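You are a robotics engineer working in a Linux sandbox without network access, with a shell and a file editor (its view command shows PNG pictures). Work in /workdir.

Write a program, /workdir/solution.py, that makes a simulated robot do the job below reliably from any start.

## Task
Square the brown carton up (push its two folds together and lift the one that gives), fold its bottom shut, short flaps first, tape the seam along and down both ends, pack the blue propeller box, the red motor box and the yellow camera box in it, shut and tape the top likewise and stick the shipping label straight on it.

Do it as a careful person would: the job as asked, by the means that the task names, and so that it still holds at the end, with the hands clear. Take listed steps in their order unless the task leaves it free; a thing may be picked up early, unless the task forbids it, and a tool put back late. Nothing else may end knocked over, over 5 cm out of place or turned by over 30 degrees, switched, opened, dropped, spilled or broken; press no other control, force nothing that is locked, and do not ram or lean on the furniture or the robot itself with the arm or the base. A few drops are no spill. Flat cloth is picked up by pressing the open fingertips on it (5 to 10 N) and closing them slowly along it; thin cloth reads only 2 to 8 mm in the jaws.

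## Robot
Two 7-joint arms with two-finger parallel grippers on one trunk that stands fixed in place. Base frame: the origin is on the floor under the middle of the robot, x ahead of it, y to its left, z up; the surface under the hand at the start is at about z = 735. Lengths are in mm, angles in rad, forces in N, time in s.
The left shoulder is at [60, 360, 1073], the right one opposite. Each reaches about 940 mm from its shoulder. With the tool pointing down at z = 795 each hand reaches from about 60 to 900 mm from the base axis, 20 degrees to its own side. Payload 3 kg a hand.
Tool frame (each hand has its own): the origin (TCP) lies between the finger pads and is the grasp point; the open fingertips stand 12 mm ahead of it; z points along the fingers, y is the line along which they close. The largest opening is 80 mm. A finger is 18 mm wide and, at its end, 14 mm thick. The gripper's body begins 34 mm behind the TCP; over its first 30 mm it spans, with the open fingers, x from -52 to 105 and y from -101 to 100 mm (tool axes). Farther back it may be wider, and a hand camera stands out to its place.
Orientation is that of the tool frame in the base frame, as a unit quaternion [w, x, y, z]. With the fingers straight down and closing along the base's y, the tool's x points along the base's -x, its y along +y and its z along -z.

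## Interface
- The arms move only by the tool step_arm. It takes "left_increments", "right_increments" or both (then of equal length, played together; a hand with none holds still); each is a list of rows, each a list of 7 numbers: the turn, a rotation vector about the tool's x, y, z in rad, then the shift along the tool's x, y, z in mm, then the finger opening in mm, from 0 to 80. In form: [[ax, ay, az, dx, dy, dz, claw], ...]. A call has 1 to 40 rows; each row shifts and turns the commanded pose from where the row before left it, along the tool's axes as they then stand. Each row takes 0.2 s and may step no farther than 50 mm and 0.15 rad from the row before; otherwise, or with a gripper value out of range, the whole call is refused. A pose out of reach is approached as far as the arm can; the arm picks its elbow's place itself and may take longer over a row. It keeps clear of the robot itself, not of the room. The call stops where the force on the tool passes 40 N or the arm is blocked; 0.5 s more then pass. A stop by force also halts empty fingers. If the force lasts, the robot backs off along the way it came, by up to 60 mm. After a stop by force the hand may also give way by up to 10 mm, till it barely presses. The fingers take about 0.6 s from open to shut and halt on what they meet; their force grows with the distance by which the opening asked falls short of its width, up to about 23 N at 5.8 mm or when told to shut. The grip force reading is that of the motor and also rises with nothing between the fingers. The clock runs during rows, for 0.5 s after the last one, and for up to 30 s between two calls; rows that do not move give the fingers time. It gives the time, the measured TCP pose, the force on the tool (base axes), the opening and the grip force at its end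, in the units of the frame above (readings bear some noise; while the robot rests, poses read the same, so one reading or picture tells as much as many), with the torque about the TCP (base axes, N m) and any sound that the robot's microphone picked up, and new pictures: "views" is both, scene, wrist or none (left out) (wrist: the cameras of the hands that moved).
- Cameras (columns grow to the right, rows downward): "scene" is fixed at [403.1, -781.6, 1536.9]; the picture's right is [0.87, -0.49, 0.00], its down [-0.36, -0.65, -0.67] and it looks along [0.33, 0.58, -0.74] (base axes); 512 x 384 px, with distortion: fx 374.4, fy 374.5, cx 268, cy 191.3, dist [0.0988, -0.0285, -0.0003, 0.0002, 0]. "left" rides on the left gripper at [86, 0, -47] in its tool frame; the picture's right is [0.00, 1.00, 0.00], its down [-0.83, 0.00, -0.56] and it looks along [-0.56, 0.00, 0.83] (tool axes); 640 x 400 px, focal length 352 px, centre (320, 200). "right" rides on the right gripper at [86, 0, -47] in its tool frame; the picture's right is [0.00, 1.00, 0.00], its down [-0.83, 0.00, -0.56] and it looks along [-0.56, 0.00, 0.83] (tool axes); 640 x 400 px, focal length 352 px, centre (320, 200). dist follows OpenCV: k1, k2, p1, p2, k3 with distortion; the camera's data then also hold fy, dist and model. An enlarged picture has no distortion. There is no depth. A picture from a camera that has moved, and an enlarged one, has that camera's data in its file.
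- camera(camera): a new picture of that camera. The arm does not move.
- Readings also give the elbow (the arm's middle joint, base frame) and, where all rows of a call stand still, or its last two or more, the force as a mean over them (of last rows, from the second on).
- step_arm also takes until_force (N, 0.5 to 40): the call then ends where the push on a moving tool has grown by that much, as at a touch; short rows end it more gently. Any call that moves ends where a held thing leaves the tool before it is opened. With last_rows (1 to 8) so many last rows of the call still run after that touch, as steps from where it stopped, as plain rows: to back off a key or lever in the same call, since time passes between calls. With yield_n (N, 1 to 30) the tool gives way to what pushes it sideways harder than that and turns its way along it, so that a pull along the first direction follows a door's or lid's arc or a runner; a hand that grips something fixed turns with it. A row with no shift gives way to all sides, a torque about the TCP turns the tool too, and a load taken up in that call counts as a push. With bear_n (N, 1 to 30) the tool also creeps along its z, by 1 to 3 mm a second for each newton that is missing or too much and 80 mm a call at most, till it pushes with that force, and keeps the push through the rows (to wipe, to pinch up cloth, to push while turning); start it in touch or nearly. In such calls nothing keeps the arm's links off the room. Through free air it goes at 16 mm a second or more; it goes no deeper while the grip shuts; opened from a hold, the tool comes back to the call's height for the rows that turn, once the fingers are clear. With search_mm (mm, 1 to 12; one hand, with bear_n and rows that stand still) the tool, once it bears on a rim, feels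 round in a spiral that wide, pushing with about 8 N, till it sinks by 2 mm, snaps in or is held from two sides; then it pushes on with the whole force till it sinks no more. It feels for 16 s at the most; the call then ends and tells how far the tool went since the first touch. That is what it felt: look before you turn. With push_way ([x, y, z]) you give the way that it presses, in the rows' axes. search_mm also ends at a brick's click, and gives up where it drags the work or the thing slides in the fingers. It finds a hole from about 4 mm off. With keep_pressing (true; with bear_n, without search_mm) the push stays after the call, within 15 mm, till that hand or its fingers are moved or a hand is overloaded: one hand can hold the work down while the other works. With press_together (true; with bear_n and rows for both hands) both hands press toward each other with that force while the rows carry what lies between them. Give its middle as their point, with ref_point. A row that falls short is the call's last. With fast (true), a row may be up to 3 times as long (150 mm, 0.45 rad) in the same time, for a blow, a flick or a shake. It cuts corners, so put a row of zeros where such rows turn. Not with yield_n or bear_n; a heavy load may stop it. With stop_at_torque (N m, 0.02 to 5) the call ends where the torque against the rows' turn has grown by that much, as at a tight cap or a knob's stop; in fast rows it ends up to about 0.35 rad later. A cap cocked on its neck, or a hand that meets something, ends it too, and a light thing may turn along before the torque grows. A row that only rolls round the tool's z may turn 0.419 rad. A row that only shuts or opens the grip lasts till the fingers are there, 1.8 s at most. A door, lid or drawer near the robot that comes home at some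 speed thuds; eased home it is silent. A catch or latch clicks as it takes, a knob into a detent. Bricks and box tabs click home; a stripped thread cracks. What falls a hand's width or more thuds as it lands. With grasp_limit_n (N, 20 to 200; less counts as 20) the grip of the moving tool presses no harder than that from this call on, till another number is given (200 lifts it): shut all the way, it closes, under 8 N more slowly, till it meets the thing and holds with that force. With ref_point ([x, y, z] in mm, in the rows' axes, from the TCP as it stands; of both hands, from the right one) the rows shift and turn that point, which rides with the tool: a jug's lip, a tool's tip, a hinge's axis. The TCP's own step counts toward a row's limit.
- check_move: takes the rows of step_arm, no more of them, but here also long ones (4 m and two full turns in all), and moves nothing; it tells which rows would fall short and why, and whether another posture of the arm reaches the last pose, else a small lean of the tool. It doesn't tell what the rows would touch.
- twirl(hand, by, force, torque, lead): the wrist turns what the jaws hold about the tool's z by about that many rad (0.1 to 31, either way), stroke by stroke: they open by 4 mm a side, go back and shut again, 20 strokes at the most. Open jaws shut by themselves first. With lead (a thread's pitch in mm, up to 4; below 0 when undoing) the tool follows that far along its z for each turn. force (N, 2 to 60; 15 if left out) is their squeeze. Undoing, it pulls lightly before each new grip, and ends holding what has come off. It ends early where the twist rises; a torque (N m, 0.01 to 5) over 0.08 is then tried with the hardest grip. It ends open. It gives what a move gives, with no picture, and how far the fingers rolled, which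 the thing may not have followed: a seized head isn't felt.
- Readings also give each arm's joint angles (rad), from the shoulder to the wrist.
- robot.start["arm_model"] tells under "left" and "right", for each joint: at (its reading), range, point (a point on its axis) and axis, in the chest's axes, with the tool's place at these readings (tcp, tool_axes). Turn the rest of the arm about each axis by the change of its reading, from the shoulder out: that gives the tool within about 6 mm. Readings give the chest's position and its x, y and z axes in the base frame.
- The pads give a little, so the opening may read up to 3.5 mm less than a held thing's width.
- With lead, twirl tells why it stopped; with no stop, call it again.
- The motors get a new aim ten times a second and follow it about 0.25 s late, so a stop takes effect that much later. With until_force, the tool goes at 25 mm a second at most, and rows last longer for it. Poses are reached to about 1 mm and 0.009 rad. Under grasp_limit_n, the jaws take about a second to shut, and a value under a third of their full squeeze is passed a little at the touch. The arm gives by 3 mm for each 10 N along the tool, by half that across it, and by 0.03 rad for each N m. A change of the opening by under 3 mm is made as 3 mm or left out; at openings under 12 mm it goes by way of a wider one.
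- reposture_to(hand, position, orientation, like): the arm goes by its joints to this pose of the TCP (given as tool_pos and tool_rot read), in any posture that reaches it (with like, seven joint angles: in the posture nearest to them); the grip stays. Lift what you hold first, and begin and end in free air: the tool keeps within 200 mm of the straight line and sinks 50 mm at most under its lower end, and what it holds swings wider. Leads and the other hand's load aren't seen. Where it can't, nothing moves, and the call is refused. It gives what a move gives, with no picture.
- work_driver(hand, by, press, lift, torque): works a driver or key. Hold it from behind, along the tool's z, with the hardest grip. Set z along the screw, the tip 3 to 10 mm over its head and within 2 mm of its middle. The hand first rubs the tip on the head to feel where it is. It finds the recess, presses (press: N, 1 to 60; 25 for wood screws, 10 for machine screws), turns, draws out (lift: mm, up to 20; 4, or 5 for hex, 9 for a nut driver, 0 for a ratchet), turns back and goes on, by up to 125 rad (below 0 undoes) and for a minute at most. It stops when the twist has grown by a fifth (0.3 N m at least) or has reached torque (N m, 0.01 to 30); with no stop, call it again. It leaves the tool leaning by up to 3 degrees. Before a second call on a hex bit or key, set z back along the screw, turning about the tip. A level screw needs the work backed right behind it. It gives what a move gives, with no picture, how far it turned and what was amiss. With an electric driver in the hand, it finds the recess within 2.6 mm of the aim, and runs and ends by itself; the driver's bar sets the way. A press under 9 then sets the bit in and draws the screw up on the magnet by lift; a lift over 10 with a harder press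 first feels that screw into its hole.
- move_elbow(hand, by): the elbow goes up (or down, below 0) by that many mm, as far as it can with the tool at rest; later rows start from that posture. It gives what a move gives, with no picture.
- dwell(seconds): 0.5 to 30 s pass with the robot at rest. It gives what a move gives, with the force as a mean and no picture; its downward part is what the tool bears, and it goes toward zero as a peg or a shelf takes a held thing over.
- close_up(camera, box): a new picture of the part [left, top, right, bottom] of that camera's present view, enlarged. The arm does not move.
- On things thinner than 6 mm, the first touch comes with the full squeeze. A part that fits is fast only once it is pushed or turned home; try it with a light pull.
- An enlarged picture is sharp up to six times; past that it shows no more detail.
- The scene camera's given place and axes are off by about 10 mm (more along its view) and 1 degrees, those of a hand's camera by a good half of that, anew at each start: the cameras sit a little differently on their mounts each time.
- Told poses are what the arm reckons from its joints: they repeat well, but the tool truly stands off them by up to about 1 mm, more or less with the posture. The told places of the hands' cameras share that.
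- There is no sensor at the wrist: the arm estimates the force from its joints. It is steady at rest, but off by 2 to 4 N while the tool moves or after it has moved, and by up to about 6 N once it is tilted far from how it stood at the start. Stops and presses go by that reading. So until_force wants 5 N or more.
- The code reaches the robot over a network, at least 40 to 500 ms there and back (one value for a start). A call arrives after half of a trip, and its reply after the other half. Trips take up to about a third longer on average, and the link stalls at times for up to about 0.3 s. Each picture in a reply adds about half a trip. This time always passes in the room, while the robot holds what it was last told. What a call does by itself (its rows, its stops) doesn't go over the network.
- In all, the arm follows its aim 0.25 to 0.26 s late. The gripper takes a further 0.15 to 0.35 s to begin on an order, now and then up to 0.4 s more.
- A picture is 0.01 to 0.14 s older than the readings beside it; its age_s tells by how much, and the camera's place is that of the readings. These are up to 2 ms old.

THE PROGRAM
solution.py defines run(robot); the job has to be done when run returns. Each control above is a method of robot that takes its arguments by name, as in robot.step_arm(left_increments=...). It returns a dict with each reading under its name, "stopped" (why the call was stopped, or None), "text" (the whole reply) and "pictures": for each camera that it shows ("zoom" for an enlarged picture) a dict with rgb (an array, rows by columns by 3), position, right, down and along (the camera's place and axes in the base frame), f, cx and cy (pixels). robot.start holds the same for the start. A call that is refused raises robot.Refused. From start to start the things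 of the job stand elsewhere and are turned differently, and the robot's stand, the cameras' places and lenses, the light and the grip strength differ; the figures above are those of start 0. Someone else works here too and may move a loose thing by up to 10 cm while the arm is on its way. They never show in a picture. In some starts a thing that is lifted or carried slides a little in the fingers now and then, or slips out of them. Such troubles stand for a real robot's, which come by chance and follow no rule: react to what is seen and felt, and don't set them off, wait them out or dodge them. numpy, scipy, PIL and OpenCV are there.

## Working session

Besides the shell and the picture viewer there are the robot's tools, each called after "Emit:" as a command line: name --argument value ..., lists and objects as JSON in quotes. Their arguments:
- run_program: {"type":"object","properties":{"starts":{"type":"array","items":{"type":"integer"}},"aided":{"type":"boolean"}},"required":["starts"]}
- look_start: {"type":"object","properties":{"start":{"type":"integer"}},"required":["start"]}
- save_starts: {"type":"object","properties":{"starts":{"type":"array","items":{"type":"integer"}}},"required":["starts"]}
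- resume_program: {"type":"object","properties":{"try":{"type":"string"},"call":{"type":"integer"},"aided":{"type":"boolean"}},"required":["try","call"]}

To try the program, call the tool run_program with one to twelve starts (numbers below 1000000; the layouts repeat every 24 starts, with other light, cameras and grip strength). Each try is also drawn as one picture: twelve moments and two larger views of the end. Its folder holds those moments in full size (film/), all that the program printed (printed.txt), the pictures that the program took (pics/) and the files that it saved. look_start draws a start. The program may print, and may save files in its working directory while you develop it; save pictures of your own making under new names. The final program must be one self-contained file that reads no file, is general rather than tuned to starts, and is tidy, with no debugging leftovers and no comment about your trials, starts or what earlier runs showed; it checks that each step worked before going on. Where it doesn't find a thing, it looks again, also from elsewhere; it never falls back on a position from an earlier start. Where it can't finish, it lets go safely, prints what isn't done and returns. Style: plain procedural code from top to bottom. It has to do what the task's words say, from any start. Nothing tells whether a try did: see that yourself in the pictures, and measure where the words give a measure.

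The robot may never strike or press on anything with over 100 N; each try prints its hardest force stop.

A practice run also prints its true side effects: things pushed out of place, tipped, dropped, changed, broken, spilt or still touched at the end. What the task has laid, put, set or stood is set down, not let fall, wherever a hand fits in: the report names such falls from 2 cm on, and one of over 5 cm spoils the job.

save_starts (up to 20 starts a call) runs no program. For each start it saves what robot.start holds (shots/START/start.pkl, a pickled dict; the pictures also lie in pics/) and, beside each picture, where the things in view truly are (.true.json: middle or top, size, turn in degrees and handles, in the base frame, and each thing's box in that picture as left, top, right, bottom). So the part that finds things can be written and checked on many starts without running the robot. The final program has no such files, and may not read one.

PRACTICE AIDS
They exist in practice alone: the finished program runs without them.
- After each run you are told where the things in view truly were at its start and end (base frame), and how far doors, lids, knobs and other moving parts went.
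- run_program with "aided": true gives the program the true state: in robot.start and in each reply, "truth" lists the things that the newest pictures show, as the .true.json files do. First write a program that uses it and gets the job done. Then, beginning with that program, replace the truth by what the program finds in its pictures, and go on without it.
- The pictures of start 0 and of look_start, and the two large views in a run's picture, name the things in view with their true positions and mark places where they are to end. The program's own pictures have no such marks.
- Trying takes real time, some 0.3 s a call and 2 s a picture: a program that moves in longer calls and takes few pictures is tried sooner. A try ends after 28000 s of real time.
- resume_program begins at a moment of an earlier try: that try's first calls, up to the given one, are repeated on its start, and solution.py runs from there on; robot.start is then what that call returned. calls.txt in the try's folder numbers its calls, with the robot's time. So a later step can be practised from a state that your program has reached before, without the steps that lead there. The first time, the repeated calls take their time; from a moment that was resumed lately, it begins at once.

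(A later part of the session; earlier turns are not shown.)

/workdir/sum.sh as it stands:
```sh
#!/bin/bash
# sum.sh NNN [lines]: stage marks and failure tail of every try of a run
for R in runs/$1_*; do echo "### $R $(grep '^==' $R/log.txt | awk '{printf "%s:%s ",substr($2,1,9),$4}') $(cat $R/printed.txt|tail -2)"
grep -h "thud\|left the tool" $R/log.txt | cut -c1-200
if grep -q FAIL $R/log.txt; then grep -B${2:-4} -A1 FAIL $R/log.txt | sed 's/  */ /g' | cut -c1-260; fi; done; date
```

Emit:
run_program --starts '[105,106,107,108,109,110,111,112,113,114,115,116]' --aided true

```text
start 105: the program ran to its end; ended at 856 s after 358 calls; force stops 0; side effects: none; picture: runs/123_start105/film.png
truly, at the start (base frame, mm): brown carton middle [673.0, -100.0, 737.0], turned -67.0 degrees; blue propeller box middle [635.0, 159.0, 750.0], turned -178.0 degrees; brown carton inside top [632.0, -117.0, 823.0], turned -67.0 degrees; red motor box middle [725.0, 86.0, 752.0], turned -168.0 degrees; yellow camera box middle [760.0, 256.0, 752.0], turned -148.0 degrees; shipping label middle [831.0, 68.0, 810.0], turned -101.0 degrees; brown carton left bottom flap middle [577.0, -102.0, 744.0], turned to 0.0 degrees (shut 90.0, open 0.0); brown carton front bottom flap middle [587.0, -136.0, 737.0], turned to 0.0 degrees (shut 90.0, open 0.0); brown carton back bottom flap middle [652.0, -293.0, 747.0], turned to 0.0 degrees (shut 90.0, open 0.0); brown carton left wall middle [659.0, -67.0, 744.0], turned to 2.0 degrees (shut 90.0, open 0.0); brown carton back wall middle [739.0, -256.0, 747.0], turned to 178.0 degrees (shut 90.0, open 0.0); brown carton left top flap middle [742.0, -33.0, 744.0], turned to 0.0 degrees (shut 90.0, open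 0.0); brown carton front top flap middle [760.0, -63.0, 737.0], turned to 0.0 degrees (shut 90.0, open 0.0); brown carton back top flap middle [825.0, -220.0, 747.0], turned to 0.0 degrees (shut 90.0, open 0.0); label feeder middle [857.0, 63.0, 772.0], turned -101.0 degrees
truly, at the end (base frame, mm): brown carton middle [657.0, -232.0, 787.0], turned -165.0 degrees; shipping label middle [626.0, -102.0, 841.0], turned -75.0 degrees; brown carton front top flap middle [646.0, -190.0, 838.0], turned to 90.2 degrees (shut 90.0, open 0.0); brown carton right top flap middle [556.0, -167.0, 832.0], turned to 92.9 degrees (shut 90.0, open 0.0)
truly, parts that move: brown carton left bottom flap turns from 90 (shut) to 0 (open) degrees: 0 at the start, 0 to 167.1 on the way, 89.7 at the end; brown carton front bottom flap turns from 90 (shut) to 0 (open) degrees: 0 at the start, 0 to 90.3 on the way, 90 at the end; brown carton back bottom flap turns from 90 (shut) to 0 (open) degrees: 0 at the start, -2.9 to 90.3 on the way, 90 at the end; brown carton left wall turns from 90 (shut) to 0 (open) degrees: 2 at the start, 2 to 93 on the way, 87.7 at the end; brown carton back wall turns from 90 (shut) to 0 (open) degrees: 178 at the start, 87 to 178 on the way, 92.3 at the end; brown carton left top flap turns from 90 (shut) to 0 (open) degrees: 0 at the start, 0 to 161.9 on the way, 90.9 at the end; brown carton front top flap turns from 90 (shut) to 0 (open) degrees: 0 at the start, -96.7 to 90.3 on the way, 90.2 at the end; brown carton back top flap turns from 90 (shut) to 0 (open) degrees: 0 at the start, -95.5 to 90.4 on the way, 90.3 at the end

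start 106: the program ran to its end; ended at 889 s after 364 calls; force stops 0; side effects: none; picture: runs/123_start106/film.png
truly, at the start (base frame, mm): brown carton middle [644.0, -124.0, 737.0], turned -97.0 degrees; blue propeller box middle [600.0, 280.0, 750.0], turned -41.0 degrees; brown carton inside top [600.0, -119.0, 823.0], turned -97.0 degrees; red motor box middle [602.0, 73.0, 752.0], turned 123.0 degrees; yellow camera box middle [514.0, 61.0, 752.0], turned -106.0 degrees; shipping label middle [790.0, 82.0, 810.0], turned -96.0 degrees; brown carton back bottom flap middle [531.0, -282.0, 747.0], turned to 0.0 degrees (shut 90.0, open 0.0); brown carton right bottom flap middle [531.0, -318.0, 740.0], turned to -0.0 degrees (shut 90.0, open 0.0); brown carton back wall middle [624.0, -293.0, 747.0], turned to 178.0 degrees (shut 90.0, open 0.0); brown carton front bottom flap middle [551.0, -113.0, 737.0], turned to 0.0 degrees (shut 90.0, open 0.0); brown carton right wall middle [620.0, -328.0, 740.0], turned to 2.0 degrees (shut 90.0, open 0.0); brown carton left bottom flap middle [559.0, -79.0, 744.0], turned to 0.0 degrees (shut 90.0, open 0.0); brown carton left wall middle [648.0, -89.0, 744.0], turned to 2.0 degrees (shut 90.0, open 0.0); label feeder middle [816.0, 79.0, 772.0], turned -96.0 degrees; brown carton back top flap middle [718.0, -304.0, 747.0], turned to 0.0 degrees (shut 90.0, open 0.0); brown carton right top flap middle [710.0, -338.0, 740.0], turned to -0.0 degrees (shut 90.0, open 0.0)
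truly, at the end (base frame, mm): brown carton middle [629.0, -212.0, 787.0], turned -157.0 degrees; shipping label middle [581.0, -90.0, 840.0], turned -67.0 degrees; red tape gun middle [740.0, -516.0, 764.0], turned 6.0 degrees; brown carton front top flap middle [612.0, -173.0, 838.0], turned to 90.2 degrees (shut 90.0, open 0.0); brown carton right top flap middle [519.0, -163.0, 832.0], turned to 93.4 degrees (shut 90.0, open 0.0)
truly, parts that move: brown carton back bottom flap turns from 90 (shut) to 0 (open) degrees: 0 at the start, -2.9 to 90.3 on the way, 90 at the end; brown carton right bottom flap turns from 90 (shut) to 0 (open) degrees: -0 at the start, -0 to 172 on the way, 89.7 at the end; brown carton back wall turns from 90 (shut) to 0 (open) degrees: 178 at the start, 88.7 to 178 on the way, 92.3 at the end; brown carton front bottom flap turns from 90 (shut) to 0 (open) degrees: 0 at the start, 0 to 90.3 on the way, 90 at the end; brown carton right wall turns from 90 (shut) to 0 (open) degrees: 2 at the start, 2 to 91.3 on the way, 87.7 at the end; brown carton left bottom flap turns from 90 (shut) to 0 (open) degrees: 0 at the start, 0 to 166.8 on the way, 89.7 at the end; brown carton left wall turns from 90 (shut) to 0 (open) degrees: 2 at the start, 2 to 91.3 on the way, 87.7 at the end; brown carton back top flap turns from 90 (shut) to 0 (open) degrees: 0 at the start, -94.9 to 90.4 on the way, 90.3 at the end

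start 107: the program ran to its end; ended at 953 s after 395 calls; force stops 0; side effects: none; picture: runs/123_start107/film.png
truly, at the start (base frame, mm): brown carton middle [768.0, -254.0, 737.0], turned -116.0 degrees; blue propeller box middle [788.0, 166.0, 750.0], turned 133.0 degrees; brown carton inside top [728.0, -234.0, 823.0], turned -116.0 degrees; red motor box middle [738.0, -37.0, 752.0], turned -7.0 degrees; yellow camera box middle [629.0, 122.0, 752.0], turned 58.0 degrees; shipping label middle [875.0, -15.0, 810.0], turned -113.0 degrees; brown carton back bottom flap middle [609.0, -365.0, 747.0], turned to 0.0 degrees (shut 90.0, open 0.0); brown carton right bottom flap middle [597.0, -398.0, 740.0], turned to -0.0 degrees (shut 90.0, open 0.0); brown carton back wall middle [693.0, -406.0, 747.0], turned to 178.0 degrees (shut 90.0, open 0.0); brown carton right wall middle [678.0, -438.0, 740.0], turned to 2.0 degrees (shut 90.0, open 0.0); brown carton front bottom flap middle [684.0, -212.0, 737.0], turned to 0.0 degrees (shut 90.0, open 0.0); brown carton left bottom flap middle [703.0, -182.0, 744.0], turned to 0.0 degrees (shut 90.0, open 0.0); brown carton back top flap middle [778.0, -448.0, 747.0], turned to 0.0 degrees (shut 90.0, open 0.0); brown carton right top flap middle [759.0, -477.0, 740.0], turned to -0.0 degrees (shut 90.0, open 0.0); label feeder middle [899.0, -26.0, 772.0], turned -113.0 degrees; brown carton left wall middle [784.0, -222.0, 744.0], turned to 2.0 degrees (shut 90.0, open 0.0)
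truly, at the end (base frame, mm): brown carton middle [682.0, -242.0, 787.0], turned -176.0 degrees; shipping label middle [672.0, -111.0, 840.0], turned -87.0 degrees; brown carton front top flap middle [680.0, -199.0, 838.0], turned to 90.2 degrees (shut 90.0, open 0.0)
truly, parts that move: brown carton back bottom flap turns from 90 (shut) to 0 (open) degrees: 0 at the start, -2.8 to 90.3 on the way, 90 at the end; brown carton right bottom flap turns from 90 (shut) to 0 (open) degrees: -0 at the start, -0 to 172 on the way, 89.7 at the end; brown carton back wall turns from 90 (shut) to 0 (open) degrees: 178 at the start, 87 to 178 on the way, 92.3 at the end; brown carton right wall turns from 90 (shut) to 0 (open) degrees: 2 at the start, 2 to 93 on the way, 87.7 at the end; brown carton front bottom flap turns from 90 (shut) to 0 (open) degrees: 0 at the start, 0 to 90.3 on the way, 90 at the end; brown carton left bottom flap turns from 90 (shut) to 0 (open) degrees: 0 at the start, 0 to 163.1 on the way, 89.7 at the end; brown carton back top flap turns from 90 (shut) to 0 (open) degrees: 0 at the start, -96.4 to 90.4 on the way, 90.3 at the end; brown carton right top flap turns from 90 (shut) to 0 (open) degrees: -0 at the start, -0 to 161.3 on the way, 92.6 at the end

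start 108: the program ran to its end; ended at 975 s after 403 calls; force stops 0; side effects: none; picture: runs/123_start108/film.png
truly, at the start (base frame, mm): brown carton middle [652.0, -280.0, 737.0], turned -102.0 degrees; blue propeller box middle [628.0, 103.0, 750.0], turned 33.0 degrees; brown carton inside top [608.0, -270.0, 823.0], turned -102.0 degrees; red motor box middle [564.0, 0.0, 752.0], turned 4.0 degrees; yellow camera box middle [672.0, -52.0, 752.0], turned -147.0 degrees; shipping label middle [809.0, -38.0, 810.0], turned -74.0 degrees; brown carton front bottom flap middle [560.0, -260.0, 737.0], turned to 0.0 degrees (shut 90.0, open 0.0); brown carton back bottom flap middle [525.0, -426.0, 747.0], turned to 0.0 degrees (shut 90.0, open 0.0); brown carton left bottom flap middle [571.0, -227.0, 744.0], turned to 0.0 degrees (shut 90.0, open 0.0); brown carton left wall middle [659.0, -245.0, 744.0], turned to 2.0 degrees (shut 90.0, open 0.0); brown carton back wall middle [616.0, -446.0, 747.0], turned to 178.0 degrees (shut 90.0, open 0.0); brown carton left top flap middle [747.0, -264.0, 744.0], turned to 0.0 degrees (shut 90.0, open 0.0); brown carton front top flap middle [744.0, -299.0, 737.0], turned to 0.0 degrees (shut 90.0, open 0.0); brown carton back top flap middle [708.0, -465.0, 747.0], turned to 0.0 degrees (shut 90.0, open 0.0)
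truly, at the end (base frame, mm): brown carton middle [604.0, -323.0, 787.0], turned -175.0 degrees; shipping label middle [592.0, -194.0, 840.0], turned -84.0 degrees; brown carton front top flap middle [600.0, -280.0, 838.0], turned to 90.3 degrees (shut 90.0, open 0.0); brown carton right top flap middle [514.0, -243.0, 832.0], turned to 92.8 degrees (shut 90.0, open 0.0); red tape gun middle [660.0, -664.0, 764.0], turned -2.0 degrees; brown carton right wall middle [471.0, -248.0, 787.0], turned to 87.7 degrees (shut 90.0, open 0.0); brown carton left top flap middle [671.0, -231.0, 834.0], turned to 90.8 degrees (shut 90.0, open 0.0); brown carton back top flap middle [585.0, -194.0, 838.0], turned to 90.3 degrees (shut 90.0, open 0.0)
truly, parts that move: brown carton front bottom flap turns from 90 (shut) to 0 (open) degrees: 0 at the start, 0 to 90.3 on the way, 90 at the end; brown carton back bottom flap turns from 90 (shut) to 0 (open) degrees: 0 at the start, -2.8 to 90.3 on the way, 90 at the end; brown carton left bottom flap turns from 90 (shut) to 0 (open) degrees: 0 at the start, 0 to 172 on the way, 89.7 at the end; brown carton left wall turns from 90 (shut) to 0 (open) degrees: 2 at the start, 2 to 91.8 on the way, 87.7 at the end; brown carton back wall turns from 90 (shut) to 0 (open) degrees: 178 at the start, 88.2 to 178 on the way, 92.3 at the end; brown carton left top flap turns from 90 (shut) to 0 (open) degrees: 0 at the start, 0 to 162.3 on the way, 90.8 at the end; brown carton front top flap turns from 90 (shut) to 0 (open) degrees: 0 at the start, -96 to 90.3 on the way, 90.3 at the end; brown carton back top flap turns from 90 (shut) to 0 (open) degrees: 0 at the start, -95.6 to 90.4 on the way, 90.3 at the end

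start 109: the program ran to its end; ended at 893 s after 359 calls; force stops 0; side effects: none; picture: runs/123_start109/film.png
truly, at the start (base frame, mm): blue propeller box middle [729.0, 350.0, 750.0], turned 99.0 degrees; brown carton inside top [611.0, -114.0, 823.0], turned -82.0 degrees; red motor box middle [688.0, 127.0, 752.0], turned -167.0 degrees; yellow camera box middle [629.0, 311.0, 752.0], turned 160.0 degrees; shipping label middle [839.0, 268.0, 810.0], turned -115.0 degrees; brown carton back bottom flap middle [584.0, -289.0, 747.0], turned to 0.0 degrees (shut 90.0, open 0.0); brown carton front bottom flap middle [562.0, -120.0, 737.0], turned to 0.0 degrees (shut 90.0, open 0.0); brown carton left bottom flap middle [561.0, -85.0, 744.0], turned to 0.0 degrees (shut 90.0, open 0.0); brown carton back wall middle [677.0, -277.0, 747.0], turned to 178.0 degrees (shut 90.0, open 0.0); brown carton right bottom flap middle [593.0, -323.0, 740.0], turned to -0.0 degrees (shut 90.0, open 0.0); brown carton left wall middle [650.0, -73.0, 744.0], turned to 2.0 degrees (shut 90.0, open 0.0); brown carton right wall middle [682.0, -312.0, 740.0], turned to 2.0 degrees (shut 90.0, open 0.0); brown carton back top flap middle [770.0, -264.0, 747.0], turned to 0.0 degrees (shut 90.0, open 0.0); brown carton front top flap middle [748.0, -96.0, 737.0], turned to 0.0 degrees (shut 90.0, open 0.0); brown carton left top flap middle [740.0, -62.0, 744.0], turned to 0.0 degrees (shut 90.0, open 0.0); label feeder middle [863.0, 257.0, 772.0], turned -115.0 degrees
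truly, at the end (base frame, mm): brown carton middle [695.0, -175.0, 787.0], turned -179.0 degrees; shipping label middle [693.0, -47.0, 841.0], turned -89.0 degrees
truly, parts that move: brown carton back bottom flap turns from 90 (shut) to 0 (open) degrees: 0 at the start, -2.7 to 90.3 on the way, 90 at the end; brown carton front bottom flap turns from 90 (shut) to 0 (open) degrees: 0 at the start, 0 to 90.3 on the way, 90 at the end; brown carton left bottom flap turns from 90 (shut) to 0 (open) degrees: 0 at the start, 0 to 172 on the way, 89.7 at the end; brown carton back wall turns from 90 (shut) to 0 (open) degrees: 178 at the start, 87.5 to 178 on the way, 92.3 at the end; brown carton right bottom flap turns from 90 (shut) to 0 (open) degrees: -0 at the start, -0 to 166.6 on the way, 89.7 at the end; brown carton left wall turns from 90 (shut) to 0 (open) degrees: 2 at the start, 2 to 92.5 on the way, 87.7 at the end; brown carton right wall turns from 90 (shut) to 0 (open) degrees: 2 at the start, 2 to 92.5 on the way, 87.7 at the end; brown carton back top flap turns from 90 (shut) to 0 (open) degrees: 0 at the start, -96.2 to 90.4 on the way, 90.3 at the end

start 110: the program ran to its end; ended at 944 s after 364 calls; force stops 1, the hardest at 40 N; side effects: none; picture: runs/123_start110/film.png
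truly, at the start (base frame, mm): brown carton middle [670.0, -109.0, 737.0], turned -82.0 degrees; blue propeller box middle [717.0, 350.0, 750.0], turned -14.0 degrees; brown carton inside top [626.0, -115.0, 823.0], turned -82.0 degrees; red motor box middle [773.0, 227.0, 752.0], turned -104.0 degrees; yellow camera box middle [685.0, 93.0, 752.0], turned 79.0 degrees; shipping label middle [869.0, 242.0, 810.0], turned -99.0 degrees; brown carton front bottom flap middle [577.0, -122.0, 737.0], turned to 0.0 degrees (shut 90.0, open 0.0); brown carton left bottom flap middle [576.0, -86.0, 744.0], turned to 0.0 degrees (shut 90.0, open 0.0); brown carton left wall middle [665.0, -75.0, 744.0], turned to 2.0 degrees (shut 90.0, open 0.0); brown carton back bottom flap middle [599.0, -290.0, 747.0], turned to 0.0 degrees (shut 90.0, open 0.0); brown carton back wall middle [692.0, -278.0, 747.0], turned to 178.0 degrees (shut 90.0, open 0.0); brown carton left top flap middle [755.0, -63.0, 744.0], turned to 0.0 degrees (shut 90.0, open 0.0); brown carton front top flap middle [763.0, -97.0, 737.0], turned to 0.0 degrees (shut 90.0, open 0.0); brown carton back top flap middle [785.0, -266.0, 747.0], turned to 0.0 degrees (shut 90.0, open 0.0)
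truly, at the end (base frame, mm): brown carton middle [699.0, -177.0, 787.0], turned -179.0 degrees; shipping label middle [691.0, -47.0, 840.0], turned -88.0 degrees
truly, parts that move: brown carton front bottom flap turns from 90 (shut) to 0 (open) degrees: 0 at the start, 0 to 90.3 on the way, 90 at the end; brown carton left bottom flap turns from 90 (shut) to 0 (open) degrees: 0 at the start, 0 to 172 on the way, 89.7 at the end; brown carton left wall turns from 90 (shut) to 0 (open) degrees: 2 at the start, 2 to 92.8 on the way, 87.7 at the end; brown carton back bottom flap turns from 90 (shut) to 0 (open) degrees: 0 at the start, -2.7 to 90.3 on the way, 90 at the end; brown carton back wall turns from 90 (shut) to 0 (open) degrees: 178 at the start, 87.2 to 178 on the way, 92.3 at the end; brown carton left top flap turns from 90 (shut) to 0 (open) degrees: 0 at the start, 0 to 162.9 on the way, 93.7 at the end; brown carton front top flap turns from 90 (shut) to 0 (open) degrees: 0 at the start, -97.7 to 90.4 on the way, 90.2 at the end; brown carton back top flap turns from 90 (shut) to 0 (open) degrees: 0 at the start, -96.5 to 90.4 on the way, 90.3 at the end

start 111: the program ran to its end; ended at 872 s after 362 calls; force stops 0; side effects: none; picture: runs/123_start111/film.png
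truly, at the start (base frame, mm): brown carton middle [755.0, -220.0, 737.0], turned -90.0 degrees; blue propeller box middle [728.0, 207.0, 750.0], turned 57.0 degrees; brown carton inside top [710.0, -220.0, 823.0], turned -90.0 degrees; red motor box middle [734.0, -30.0, 752.0], turned 20.0 degrees; yellow camera box middle [643.0, -22.0, 752.0], turned -180.0 degrees; shipping label middle [855.0, 35.0, 810.0], turned -90.0 degrees; label feeder middle [881.0, 35.0, 772.0], turned -90.0 degrees; brown carton front bottom flap middle [661.0, -220.0, 737.0], turned to 0.0 degrees (shut 90.0, open 0.0); brown carton left bottom flap middle [665.0, -185.0, 744.0], turned to 0.0 degrees (shut 90.0, open 0.0); brown carton back bottom flap middle [661.0, -390.0, 747.0], turned to 0.0 degrees (shut 90.0, open 0.0); brown carton right bottom flap middle [665.0, -425.0, 740.0], turned to -0.0 degrees (shut 90.0, open 0.0); brown carton left wall middle [755.0, -185.0, 744.0], turned to 2.0 degrees (shut 90.0, open 0.0); brown carton back wall middle [755.0, -390.0, 747.0], turned to 178.0 degrees (shut 90.0, open 0.0)
truly, at the end (base frame, mm): brown carton middle [682.0, -244.0, 787.0], turned -171.0 degrees; shipping label middle [659.0, -117.0, 840.0], turned -81.0 degrees; brown carton front top flap middle [675.0, -201.0, 838.0], turned to 90.2 degrees (shut 90.0, open 0.0); brown carton right top flap middle [587.0, -170.0, 832.0], turned to 92.6 degrees (shut 90.0, open 0.0); red tape gun middle [770.0, -638.0, 764.0], turned 5.0 degrees
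truly, parts that move: brown carton front bottom flap turns from 90 (shut) to 0 (open) degrees: 0 at the start, 0 to 90.3 on the way, 90 at the end; brown carton left bottom flap turns from 90 (shut) to 0 (open) degrees: 0 at the start, 0 to 168 on the way, 89.7 at the end; brown carton back bottom flap turns from 90 (shut) to 0 (open) degrees: 0 at the start, -2.8 to 90.3 on the way, 90 at the end; brown carton right bottom flap turns from 90 (shut) to 0 (open) degrees: -0 at the start, -0 to 171 on the way, 89.7 at the end; brown carton left wall turns from 90 (shut) to 0 (open) degrees: 2 at the start, 2 to 92 on the way, 87.7 at the end; brown carton back wall turns from 90 (shut) to 0 (open) degrees: 178 at the start, 88 to 178 on the way, 92.3 at the end; brown carton right wall turns from 90 (shut) to 0 (open) degrees: 2 at the start, 2 to 92 on the way, 87.7 at the end; brown carton back top flap turns from 90 (shut) to 0 (open) degrees: 0 at the start, -96.5 to 90.4 on the way, 90.3 at the end

start 112: the program ran to its end; ended at 879 s after 362 calls; force stops 0; side effects: none; picture: runs/123_start112/film.png
truly, at the start (base frame, mm): brown carton middle [706.0, -152.0, 737.0], turned -94.0 degrees; blue propeller box middle [648.0, 326.0, 750.0], turned -60.0 degrees; brown carton inside top [661.0, -149.0, 823.0], turned -94.0 degrees; red motor box middle [661.0, 101.0, 752.0], turned -20.0 degrees; yellow camera box middle [586.0, 23.0, 752.0], turned 173.0 degrees; shipping label middle [834.0, 176.0, 810.0], turned -93.0 degrees; brown carton front bottom flap middle [612.0, -145.0, 737.0], turned to 0.0 degrees (shut 90.0, open 0.0); brown carton left bottom flap middle [619.0, -110.0, 744.0], turned to 0.0 degrees (shut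 90.0, open 0.0); brown carton back bottom flap middle [600.0, -314.0, 747.0], turned to 0.0 degrees (shut 90.0, open 0.0); brown carton left wall middle [708.0, -117.0, 744.0], turned to 2.0 degrees (shut 90.0, open 0.0); brown carton back wall middle [693.0, -321.0, 747.0], turned to 178.0 degrees (shut 90.0, open 0.0); brown carton right bottom flap middle [601.0, -350.0, 740.0], turned to -0.0 degrees (shut 90.0, open 0.0); brown carton right wall middle [691.0, -356.0, 740.0], turned to 2.0 degrees (shut 90.0, open 0.0); brown carton left top flap middle [798.0, -123.0, 744.0], turned to 0.0 degrees (shut 90.0, open 0.0); brown carton front top flap middle [799.0, -159.0, 737.0], turned to 0.0 degrees (shut 90.0, open 0.0); brown carton back top flap middle [787.0, -328.0, 747.0], turned to 0.0 degrees (shut 90.0, open 0.0)
truly, at the end (base frame, mm): brown carton middle [666.0, -221.0, 787.0], turned -163.0 degrees; shipping label middle [630.0, -94.0, 841.0], turned -74.0 degrees; red tape gun middle [770.0, -536.0, 764.0], turned -16.0 degrees; brown carton front top flap middle [653.0, -180.0, 838.0], turned to 90.3 degrees (shut 90.0, open 0.0); brown carton right top flap middle [562.0, -160.0, 832.0], turned to 92.3 degrees (shut 90.0, open 0.0)
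truly, parts that move: brown carton front bottom flap turns from 90 (shut) to 0 (open) degrees: 0 at the start, 0 to 90.3 on the way, 90 at the end; brown carton left bottom flap turns from 90 (shut) to 0 (open) degrees: 0 at the start, 0 to 166.1 on the way, 89.7 at the end; brown carton back bottom flap turns from 90 (shut) to 0 (open) degrees: 0 at the start, -2.8 to 90.3 on the way, 90 at the end; brown carton left wall turns from 90 (shut) to 0 (open) degrees: 2 at the start, 2 to 91.3 on the way, 87.7 at the end; brown carton back wall turns from 90 (shut) to 0 (open) degrees: 178 at the start, 88.7 to 178 on the way, 92.3 at the end; brown carton right bottom flap turns from 90 (shut) to 0 (open) degrees: -0 at the start, -0 to 172 on the way, 89.7 at the end; brown carton right wall turns from 90 (shut) to 0 (open) degrees: 2 at the start, 2 to 91.3 on the way, 87.7 at the end; brown carton left top flap turns from 90 (shut) to 0 (open) degrees: 0 at the start, 0 to 164.4 on the way, 93.5 at the end

start 113: the program ran to its end; ended at 880 s after 362 calls; force stops 0; side effects: none; picture: runs/123_start113/film.png
truly, at the start (base frame, mm): brown carton middle [748.0, -165.0, 737.0], turned -95.0 degrees; blue propeller box middle [729.0, 311.0, 750.0], turned 167.0 degrees; brown carton inside top [704.0, -161.0, 823.0], turned -95.0 degrees; red motor box middle [659.0, 141.0, 752.0], turned 101.0 degrees; yellow camera box middle [725.0, 28.0, 752.0], turned 15.0 degrees; shipping label middle [857.0, 89.0, 810.0], turned -90.0 degrees; brown carton front bottom flap middle [655.0, -157.0, 737.0], turned to 0.0 degrees (shut 90.0, open 0.0); brown carton left bottom flap middle [662.0, -122.0, 744.0], turned to 0.0 degrees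 (shut 90.0, open 0.0); brown carton back bottom flap middle [639.0, -326.0, 747.0], turned to 0.0 degrees (shut 90.0, open 0.0); brown carton right bottom flap middle [640.0, -361.0, 740.0], turned to -0.0 degrees (shut 90.0, open 0.0); brown carton left wall middle [752.0, -131.0, 744.0], turned to 2.0 degrees (shut 90.0, open 0.0); brown carton back wall middle [733.0, -335.0, 747.0], turned to 178.0 degrees (shut 90.0, open 0.0); brown carton right wall middle [729.0, -370.0, 740.0], turned to 2.0 degrees (shut 90.0, open 0.0); brown carton left top flap middle [841.0, -139.0, 744.0], turned to 0.0 degrees (shut 90.0, open 0.0); brown carton front top flap middle [842.0, -174.0, 737.0], turned to 0.0 degrees (shut 90.0, open 0.0); brown carton back top flap middle [826.0, -343.0, 747.0], turned to 0.0 degrees (shut 90.0, open 0.0)
truly, at the end (base frame, mm): brown carton middle [684.0, -226.0, 787.0], turned -173.0 degrees; shipping label middle [668.0, -98.0, 840.0], turned -83.0 degrees; brown carton front top flap middle [678.0, -183.0, 838.0], turned to 90.2 degrees (shut 90.0, open 0.0)
truly, parts that move: brown carton front bottom flap turns from 90 (shut) to 0 (open) degrees: 0 at the start, 0 to 90.3 on the way, 90 at the end; brown carton left bottom flap turns from 90 (shut) to 0 (open) degrees: 0 at the start, 0 to 172 on the way, 89.7 at the end; brown carton back bottom flap turns from 90 (shut) to 0 (open) degrees: 0 at the start, -2.8 to 90.3 on the way, 90 at the end; brown carton right bottom flap turns from 90 (shut) to 0 (open) degrees: -0 at the start, -0 to 163.2 on the way, 89.7 at the end; brown carton left wall turns from 90 (shut) to 0 (open) degrees: 2 at the start, 2 to 91.6 on the way, 87.7 at the end; brown carton back wall turns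 from 90 (shut) to 0 (open) degrees: 178 at the start, 88.4 to 178 on the way, 92.3 at the end; brown carton right wall turns from 90 (shut) to 0 (open) degrees: 2 at the start, 2 to 91.6 on the way, 87.7 at the end; brown carton left top flap turns from 90 (shut) to 0 (open) degrees: 0 at the start, 0 to 161.5 on the way, 90.8 at the end

start 114: the program ran to its end; ended at 964 s after 384 calls; force stops 0; side effects: none; picture: runs/123_start114/film.png
truly, at the start (base frame, mm): brown carton middle [624.0, -235.0, 737.0], turned -91.0 degrees; blue propeller box middle [755.0, -64.0, 750.0], turned 5.0 degrees; brown carton inside top [579.0, -235.0, 823.0], turned -91.0 degrees; red motor box middle [724.0, 120.0, 752.0], turned 85.0 degrees; yellow camera box middle [632.0, 44.0, 752.0], turned -6.0 degrees; shipping label middle [836.0, 65.0, 810.0], turned -76.0 degrees; brown carton left bottom flap middle [534.0, -199.0, 744.0], turned to 0.0 degrees (shut 90.0, open 0.0); brown carton front bottom flap middle [530.0, -234.0, 737.0], turned to 0.0 degrees (shut 90.0, open 0.0); brown carton left wall middle [624.0, -200.0, 744.0], turned to 2.0 degrees (shut 90.0, open 0.0); brown carton back bottom flap middle [528.0, -404.0, 747.0], turned to 0.0 degrees (shut 90.0, open 0.0); brown carton back wall middle [622.0, -405.0, 747.0], turned to 178.0 degrees (shut 90.0, open 0.0); brown carton left top flap middle [714.0, -201.0, 744.0], turned to 0.0 degrees (shut 90.0, open 0.0); brown carton front top flap middle [718.0, -237.0, 737.0], turned to 0.0 degrees (shut 90.0, open 0.0); brown carton back top flap middle [715.0, -407.0, 747.0], turned to 0.0 degrees (shut 90.0, open 0.0)
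truly, at the end (base frame, mm): brown carton middle [659.0, -232.0, 787.0], turned -165.0 degrees; shipping label middle [627.0, -103.0, 840.0], turned -74.0 degrees; brown carton front top flap middle [648.0, -190.0, 838.0], turned to 90.2 degrees (shut 90.0, open 0.0); brown carton right top flap middle [557.0, -168.0, 832.0], turned to 92.7 degrees (shut 90.0, open 0.0)
truly, parts that move: brown carton left bottom flap turns from 90 (shut) to 0 (open) degrees: 0 at the start, 0 to 168.1 on the way, 89.7 at the end; brown carton front bottom flap turns from 90 (shut) to 0 (open) degrees: 0 at the start, 0 to 90.3 on the way, 90 at the end; brown carton left wall turns from 90 (shut) to 0 (open) degrees: 2 at the start, 2 to 92.4 on the way, 87.7 at the end; brown carton back bottom flap turns from 90 (shut) to 0 (open) degrees: 0 at the start, -2.7 to 90.3 on the way, 90 at the end; brown carton back wall turns from 90 (shut) to 0 (open) degrees: 178 at the start, 87.6 to 178 on the way, 92.3 at the end; brown carton left top flap turns from 90 (shut) to 0 (open) degrees: 0 at the start, 0 to 162.6 on the way, 93.6 at the end; brown carton front top flap turns from 90 (shut) to 0 (open) degrees: 0 at the start, -95.9 to 90.4 on the way, 90.2 at the end; brown carton back top flap turns from 90 (shut) to 0 (open) degrees: 0 at the start, -94.9 to 90.4 on the way, 90.3 at the end

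start 115: the program ran to its end; ended at 892 s after 366 calls; force stops 0; side effects: none; picture: runs/123_start115/film.png
truly, at the start (base frame, mm): brown carton middle [684.0, -137.0, 737.0], turned -121.0 degrees; blue propeller box middle [490.0, 69.0, 750.0], turned 89.0 degrees; brown carton inside top [646.0, -114.0, 823.0], turned -121.0 degrees; red motor box middle [598.0, 295.0, 752.0], turned -165.0 degrees; yellow camera box middle [572.0, 103.0, 752.0], turned -160.0 degrees; shipping label middle [752.0, 120.0, 810.0], turned -97.0 degrees; brown carton back bottom flap middle [515.0, -233.0, 747.0], turned to 0.0 degrees (shut 90.0, open 0.0); brown carton right bottom flap middle [500.0, -265.0, 740.0], turned to -0.0 degrees (shut 90.0, open 0.0); brown carton back wall middle [596.0, -282.0, 747.0], turned to 178.0 degrees (shut 90.0, open 0.0); brown carton right wall middle [577.0, -312.0, 740.0], turned to 2.0 degrees (shut 90.0, open 0.0); brown carton front bottom flap middle [604.0, -88.0, 737.0], turned to 0.0 degrees (shut 90.0, open 0.0); brown carton left bottom flap middle [625.0, -60.0, 744.0], turned to 0.0 degrees (shut 90.0, open 0.0); brown carton back top flap middle [676.0, -331.0, 747.0], turned to 0.0 degrees (shut 90.0, open 0.0); brown carton left wall middle [702.0, -107.0, 744.0], turned to 2.0 degrees (shut 90.0, open 0.0); brown carton right top flap middle [654.0, -359.0, 740.0], turned to -0.0 degrees (shut 90.0, open 0.0); brown carton front top flap middle [764.0, -186.0, 737.0], turned to 0.0 degrees (shut 90.0, open 0.0)
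truly, at the end (base frame, mm): brown carton middle [637.0, -213.0, 787.0], turned -156.0 degrees; shipping label middle [588.0, -92.0, 840.0], turned -66.0 degrees; red tape gun middle [671.0, -485.0, 764.0], turned 7.0 degrees; brown carton right top flap middle [526.0, -165.0, 832.0], turned to 93.4 degrees (shut 90.0, open 0.0); brown carton front top flap middle [620.0, -173.0, 838.0], turned to 90.2 degrees (shut 90.0, open 0.0)
truly, parts that move: brown carton back bottom flap turns from 90 (shut) to 0 (open) degrees: 0 at the start, -2.8 to 90.3 on the way, 90 at the end; brown carton right bottom flap turns from 90 (shut) to 0 (open) degrees: -0 at the start, -0 to 172 on the way, 89.7 at the end; brown carton back wall turns from 90 (shut) to 0 (open) degrees: 178 at the start, 87.3 to 178 on the way, 92.3 at the end; brown carton right wall turns from 90 (shut) to 0 (open) degrees: 2 at the start, 2 to 92.7 on the way, 87.7 at the end; brown carton front bottom flap turns from 90 (shut) to 0 (open) degrees: 0 at the start, 0 to 90.3 on the way, 90 at the end; brown carton left bottom flap turns from 90 (shut) to 0 (open) degrees: 0 at the start, 0 to 167.7 on the way, 89.7 at the end; brown carton back top flap turns from 90 (shut) to 0 (open) degrees: 0 at the start, -96.1 to 90.4 on the way, 90.3 at the end; brown carton left wall turns from 90 (shut) to 0 (open) degrees: 2 at the start, 2 to 92.7 on the way, 87.7 at the end

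start 116: the program ran to its end; ended at 919 s after 357 calls; force stops 0; side effects: none; picture: runs/123_start116/film.png
truly, at the start (base frame, mm): blue propeller box middle [582.0, 205.0, 750.0], turned 156.0 degrees; brown carton inside top [545.0, -149.0, 823.0], turned -81.0 degrees; red motor box middle [574.0, 67.0, 752.0], turned 17.0 degrees; yellow camera box middle [587.0, 319.0, 752.0], turned 66.0 degrees; shipping label middle [814.0, 70.0, 810.0], turned -107.0 degrees; brown carton back wall middle [614.0, -310.0, 747.0], turned to 178.0 degrees (shut 90.0, open 0.0); brown carton back bottom flap middle [521.0, -324.0, 747.0], turned to 0.0 degrees (shut 90.0, open 0.0); brown carton left wall middle [583.0, -107.0, 744.0], turned to 2.0 degrees (shut 90.0, open 0.0); brown carton front bottom flap middle [496.0, -156.0, 737.0], turned to 0.0 degrees (shut 90.0, open 0.0); brown carton right wall middle [619.0, -345.0, 740.0], turned to 2.0 degrees (shut 90.0, open 0.0); brown carton left bottom flap middle [494.0, -121.0, 744.0], turned to 0.0 degrees (shut 90.0, open 0.0); brown carton back top flap middle [707.0, -296.0, 747.0], turned to 0.0 degrees (shut 90.0, open 0.0); brown carton right bottom flap middle [530.0, -358.0, 740.0], turned to -0.0 degrees (shut 90.0, open 0.0); brown carton front top flap middle [681.0, -128.0, 737.0], turned to 0.0 degrees (shut 90.0, open 0.0); brown carton left top flap middle [672.0, -94.0, 744.0], turned to 0.0 degrees (shut 90.0, open 0.0); brown carton right top flap middle [708.0, -331.0, 740.0], turned to -0.0 degrees (shut 90.0, open 0.0)
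truly, at the end (base frame, mm): brown carton middle [640.0, -209.0, 787.0], turned -157.0 degrees; shipping label middle [585.0, -88.0, 840.0], turned -67.0 degrees; red tape gun middle [710.0, -521.0, 764.0], turned -12.0 degrees; brown carton right top flap middle [529.0, -160.0, 833.0], turned to 91.2 degrees (shut 90.0, open 0.0); brown carton front top flap middle [623.0, -169.0, 838.0], turned to 90.2 degrees (shut 90.0, open 0.0)
truly, parts that move: brown carton back wall turns from 90 (shut) to 0 (open) degrees: 178 at the start, 88.5 to 178 on the way, 92.3 at the end; brown carton back bottom flap turns from 90 (shut) to 0 (open) degrees: 0 at the start, -2.9 to 90.3 on the way, 90 at the end; brown carton left wall turns from 90 (shut) to 0 (open) degrees: 2 at the start, 2 to 91.5 on the way, 87.7 at the end; brown carton front bottom flap turns from 90 (shut) to 0 (open) degrees: 0 at the start, 0 to 90.3 on the way, 90 at the end; brown carton right wall turns from 90 (shut) to 0 (open) degrees: 2 at the start, 2 to 91.5 on the way, 87.7 at the end; brown carton left bottom flap turns from 90 (shut) to 0 (open) degrees: 0 at the start, 0 to 172 on the way, 89.7 at the end; brown carton back top flap turns from 90 (shut) to 0 (open) degrees: 0 at the start, -95.7 to 90.3 on the way, 90.3 at the end; brown carton right bottom flap turns from 90 (shut) to 0 (open) degrees: -0 at the start, -0 to 168.8 on the way, 89.7 at the end
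```

```bash
cd /workdir; ./sum.sh 123 | cut -c1-330; grep -H "stopped" runs/123_start110/log.txt | cut -c1-220; grep -c "False" runs/123_*/log.txt; cat src/5carton.py
```

```text
### runs/123_start105 survey:10 clear_the:24 square_ca:56 fold_bott:89 tape_bott:138 open_top:175 pack_boxe:233 fold_top:269 tape_top:317 stick_lab:356 hands_cle:358  
### runs/123_start106 survey:10 clear_the:36 square_ca:60 fold_bott:94 tape_bott:141 open_top:177 pack_boxe:236 fold_top:272 tape_top:321 stick_lab:362 hands_cle:364  
### runs/123_start107 survey:10 clear_the:49 square_ca:82 fold_bott:117 tape_bott:166 open_top:198 pack_boxe:256 fold_top:292 tape_top:347 stick_lab:393 hands_cle:395  
#324 l(669,98,942) e(0,0,-1) F(-1,-2,2) g80 r(829,-638,810) e(0,-1,0) F(-1,2,1) g0 stopped in row 22 (right hand): the held thing left the tool; the commanded pose is now the measured one 
### runs/123_start108 survey:10 clear_the:48 square_ca:76 fold_bott:112 tape_bott:158 open_top:193 pack_boxe:264 fold_top:299 tape_top:348 stick_lab:401 hands_cle:403  
#277 l(474,-71,812) e(0,1,-1) F(1,5,1) g14 r(686,-170,813) e(0,-1,0) F(0,-2,0) g15 stopped in row 3 (left hand): the held thing left the tool; the commanded pose is now the measured one 
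### runs/123_start109 survey:11 clear_the:38 square_ca:64 fold_bott:97 tape_bott:143 open_top:175 pack_boxe:235 fold_top:271 tape_top:318 stick_lab:357 hands_cle:359  
### runs/123_start110 survey:10 clear_the:42 square_ca:68 fold_bott:101 tape_bott:148 open_top:182 pack_boxe:240 fold_top:276 tape_top:323 stick_lab:362 hands_cle:364  
### runs/123_start111 survey:10 clear_the:38 square_ca:65 fold_bott:99 tape_bott:146 open_top:182 pack_boxe:236 fold_top:271 tape_top:320 stick_lab:360 hands_cle:362  
#249 l(537,-73,813) e(0,1,0) F(-1,1,1) g15 r(748,-172,813) e(0,-1,0) F(0,-3,1) g14 stopped in row 3 (right hand): the held thing left the tool; the commanded pose is now the measured one 
### runs/123_start112 survey:10 clear_the:39 square_ca:66 fold_bott:100 tape_bott:148 open_top:183 pack_boxe:238 fold_top:273 tape_top:320 stick_lab:360 hands_cle:362  
#251 l(522,-73,814) e(0,-1,1) F(2,2,0) g15 r(736,-169,813) e(1,-1,0) F(1,-1,0) g14 stopped in row 2 (right hand): the held thing left the tool; the commanded pose is now the measured one 
### runs/123_start113 survey:11 clear_the:38 square_ca:65 fold_bott:98 tape_bott:145 open_top:177 pack_boxe:237 fold_top:273 tape_top:320 stick_lab:360 hands_cle:362  
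#250 l(546,-62,813) e(-1,1,0) F(-1,1,1) g14 r(760,-155,812) e(0,0,-2) F(2,-3,2) g16 stopped in row 2 (left hand): the held thing left the tool; the commanded pose is now the measured one 
### runs/123_start114 survey:10 clear_the:50 square_ca:78 fold_bott:111 tape_bott:161 open_top:193 pack_boxe:261 fold_top:297 tape_top:344 stick_lab:382 hands_cle:384  
### runs/123_start115 survey:10 clear_the:39 square_ca:67 fold_bott:100 tape_bott:148 open_top:184 pack_boxe:239 fold_top:274 tape_top:323 stick_lab:364 hands_cle:366  
#252 l(486,-70,812) e(1,2,-1) F(0,2,0) g15 r(696,-170,812) e(0,-2,-1) F(-2,1,1) g15 stopped in row 3 (right hand): the held thing left the tool; the commanded pose is now the measured one 
### runs/123_start116 survey:10 clear_the:28 square_ca:54 fold_bott:89 tape_bott:135 open_top:172 pack_boxe:231 fold_top:268 tape_top:316 stick_lab:355 hands_cle:357  
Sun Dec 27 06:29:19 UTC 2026
runs/123_start110/log.txt:#176 l(680,-48,915) e(-34,-77,70) F(1,-7,4) g10 r(615,-196,916) e(32,74,70) F(1,3,5) g0 stopped in row 11 (left hand): the force on the tool passed its limit at 40 N (the readings are from after
runs/123_start105/log.txt:0
runs/123_start106/log.txt:0
runs/123_start107/log.txt:0
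runs/123_start108/log.txt:0
runs/123_start109/log.txt:0
runs/123_start110/log.txt:0
runs/123_start111/log.txt:0
runs/123_start112/log.txt:0
runs/123_start113/log.txt:0
runs/123_start114/log.txt:0
runs/123_start115/log.txt:0
runs/123_start116/log.txt:0

# ---------------------------------------------------------------- squaring the carton

def look_at_flat(guess):
    middle = placed(guess[None], vec(0, -85, TABLE)[None])[0, 0]

    def finder(picture):
        place = find_carton(picture, FLAT, guess, 45, 20, least=.6)
        return find_carton(picture, FLAT, guess, 130, 35) if place is None else place

    S.carton = seek('right', 'the carton', finder, around(middle, 430))


def drag(goal, spot, spin=0):
    """Press the right hand's open fingertips on a spot of the carton and slide it toward a place."""
    def pressing(place, lift=0):
        return placed(place[None], spot[None])[0, 0] + Z * lift, rot(Z, place[2] + spin) @ DOWN, 80

    way = goal - S.carton
    way[:2] += unit(way[:2]) * 6
    travel(over=spot[2] + 66, right=pressing(S.carton, 21))
    go('right', pressing(S.carton), step=6)
    go('right', pressing(S.carton + way * vec(.35, .5, .15)), pressing(S.carton + way), step=12, turn=3)
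    go('right', pressing(S.carton + way, 36), step=18)


def drag_carton():
    """Slide the flat carton to the front of the table, where both hands reach it."""
    travel(over=S.clear, left=REST['left'])
    look_at_flat(S.carton)
    for attempt in range(6):
        way = S.lying - S.carton
        if np.linalg.norm(way[:2]) < 14 and abs(way[2]) < 4:
            return
        drag(S.lying, vec(0, -105, 754))
        look_at_flat(S.lying)
    raise Trouble('the flat carton could not be brought into reach')


def square_up(harder):
    """Push the two folds together and swing the one that gives up; False if the carton did not open."""
    fold, _, left = axes(S.carton)
    fold, Rc, low = fold + left * 120, rot(Z, S.carton[2]), 16

    def stop(angle, squeeze):
        aside = max(9, 52 - 52 * cos(angle) / sin(angle)) - squeeze
        return fold + left * aside + Z * (low + 1.5 * (angle > 20)), Rc @ frame(-Z, Y), 50

    def catch(angle, squeeze):
        R = Rc @ rot(X, 6) @ DOWN
        corner = fold + left * (squeeze - 240 - 170 * cos(angle)) + Z * (170 * sin(angle) + 7.7 * cos(angle) + 2)
        return corner - Z * 80 * sin(6) - R @ vec(0, -40, 12), R, 80

    def through(*stages, step=6, **options):
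        """Each stage is an angle of the walls and how far each hand presses in."""
        return move(left=[stop(*stage) for stage in stages], right=[catch(*stage) for stage in stages],
                    step=step, **options)

    def gives():
        """Push with about 29 N and lift the right fold; the hands come closer if the carton opens."""
        with suppress(Blocked):
            through((2, 11))
            push, flat = (force('left') - force('right')) @ left / 2, (pose('left')[0] - pose('right')[0]) @ left
            if push > 10:
                full = min(1 + 10 * (29 + 1.5 * harder) / push, 19)
                through((2, full - 2), (2, full), (4, full), (6, full - 1))
                through((9, 10), (14, 6), (20, 5))
                return (pose('left')[0] - pose('right')[0]) @ left < flat - 5.5
        return False

    travel(over=S.clear, left=shifted(stop(2, -12), Z * 20), right=shifted(catch(2, -12), Z * 20))
    if through((2, -12), step=5, until_force=12):
        return False
    low += TABLE + 14.5 - .6 * harder - pose('left')[0][2]      # the fold gives only when it is pushed very low down
    if not gives():
        through((2, 3), (2, -12))
        return False
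    for attempt in range(3):
        with suppress(Blocked):
            ahead = [angle for angle in (30, 45, 53, 60, 70, 80) if catch(angle, 5)[0][2] > pose('right')[0][2]]
            through(*[(angle, 5 - 2 * attempt) for angle in ahead], (90, 5))
            go('left', shifted(S.aim['left'], left * 25), shifted(S.aim['left'], left * 60 + Z * 150))
            S.carton = vec(*(fold - left * 125)[:2], S.carton[2])
            return True
    raise Trouble('the carton jammed half open')


def step_onto_roof():
    """Walk the right hand's fingertips from the carton's edge onto its roof; one of them always stays pressed on."""
    left = axes(S.carton)[2]

    def stepping(foot, side, tilt, opening):
        R = rot(Z, S.carton[2]) @ rot(X, tilt) @ DOWN
        return foot - R @ vec(0, side * (opening / 2 + 7), 12), R, opening

    foot = S.aim['right'][0] + S.aim['right'][1] @ vec(0, 47, 12) - Z * 2
    openings = range(80, 15, -8)
    go('right', stepping(foot, 1, -7, 80), *[stepping(foot, 1, -7, o) for o in [*openings, 16, 16]], turn=3)
    foot = foot - left * 30
    go('right', stepping(foot, -1, 7, 16), *[stepping(foot, -1, 7, o) for o in [*openings[::-1], 80, 80]],
       stepping(foot - Z * 6, -1, 0, 80), turn=3)


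def true_up():
    """Look into the lying carton and slide its roof until the walls stand plumb."""
    middle, ahead, _ = axes(S.carton, 820)

    def finder(picture):
        roof = find_carton(picture, ROOF, S.carton, 35, 10)
        return None if roof is None else (roof, find_rack(picture, roof))

    travel(over=S.clear, left=viewpoint(middle - ahead * 110 + Y * 190, 330, -20, 15))
    views = around(middle - ahead * 90, 330, (-20, -35), 15)
    for attempt in range(3):
        roof, rack = seek('left', 'the squared carton', finder, views, here=attempt > 0)
        left = axes(roof)[2]
        S.carton = roof - left * rack
        if abs(rack + 2) < 1.6:
            return
        go('right', shifted(S.aim['right'], -left * (rack + 2)), step=4)
    if abs(rack + 2) > 3:
        raise Trouble('the carton would not stand square')


def crease_bottom_short_flaps():
    """Fold the short flaps into the lying carton, so far that they spring back to a right angle."""
    middle, ahead, left = axes(S.carton, 795)
    level = pointing(S.carton[2], 0)

    def pushing(side, angle):
        """The hand slants round the far flap's tip at first, and toward the end wall at last."""
        slant = np.interp(angle, (-15, 60, 90, 165), (-15 * (side < 0), 0, 0, 20 * side))
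        arm = np.interp(angle, (0, 60, 110, 170), (70, 56, 47, 42))
        normal = left * side * cos(angle) - ahead * sin(angle)
        point = middle - ahead * (47 + arm * cos(angle)) + left * side * (118 - arm * sin(angle))
        return touching(point + 2 * normal, normal, rot(Z, slant) @ level)

    def outside(y):
        return middle - ahead * 160 + left * y, level

    near = vec(max(S.edge - 100, 390), S.carton[1] + 250, 940)
    travel(over=960, left=(near, rot(Z, -45) @ DOWN, 0))
    reposture((near, level), POSTURES['level'])
    go('left', outside(170))
    for side in (1, -1):
        start = pushing(side, -17)
        go('left', back_off(start, 34), start, step=25)
        if go('left', *[pushing(side, angle) for angle in np.linspace(0, 182, 16)], step=8, turn=4, until_force=24):
            raise Trouble('a short flap jammed')
        eased = shifted(pushing(side, 165), -ahead * 10)
        go('left', eased, shifted(eased, -ahead * 60), outside(side * 60), step=15)
        go('right', shifted(S.aim['right'], left * 5 if side > 0 else Z * 40 - left * 10), step=8)


def stand_bottom_up():
    """Pinch the upper long flap and swing the carton on end."""
    S.clear = 1000
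    S.carton = seek('right', 'the squared carton', lambda p: find_carton(p, ROOF, S.carton),
                    around(vec(*S.carton[:2], 910), 330, (90, 60, 0)))
    rest('right')
    middle, ahead, _ = axes(S.carton, 821.5)
    pinch, R = middle - ahead * 109 + Z * 87, pointing(S.carton[2], 0, -90)

    def carrying(share, lift):
        tip = 90 * min(share, 1)
        spin = (S.standing[2] + 90 - S.carton[2]) * share / 2
        Q = rot(Z, spin + S.carton[2]) @ rot(Y, tip) @ rot(Z, -S.carton[2])
        spot = S.carton[:2] + (S.standing[:2] - S.carton[:2]) * share / 2
        return vec(*spot, TABLE + 137 * sin(tip) + 87 * cos(tip) + lift) + Q @ (pinch - middle), Q @ R

    go('left', (pinch - ahead * 75, R, 50))
    go('left', (pinch, R), step=15)
    if not 1 < grip('left', 0) < 7:
        raise Trouble('the long flap was missed')
    go('left', *[carrying(share, 20) for share in np.linspace(0, 2, 13)], step=25)
    go('left', carrying(2, 0), step=5)
    grip('left', 30)
    go('left', shifted(S.aim['left'], Z * 60))
    S.carton, S.clear, S.erect = S.standing.copy(), SAFE, True


def look_at_carton(z, *models, here=False):
    """Find the standing carton with the right hand's camera; it looks like one of the models."""
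    def finder(picture):
        fits = [fit(picture, shades(picture), edges, S.carton, 110, 25) for edges in models]
        place, share = max(fits, key=lambda found: found[1])
        return place if share > .45 else None

    views = around(vec(*S.carton[:2], z), 400, S.carton[2] + vec(90, 60, 0), 15)
    S.carton = seek('right', 'the carton', finder, views, here)
```

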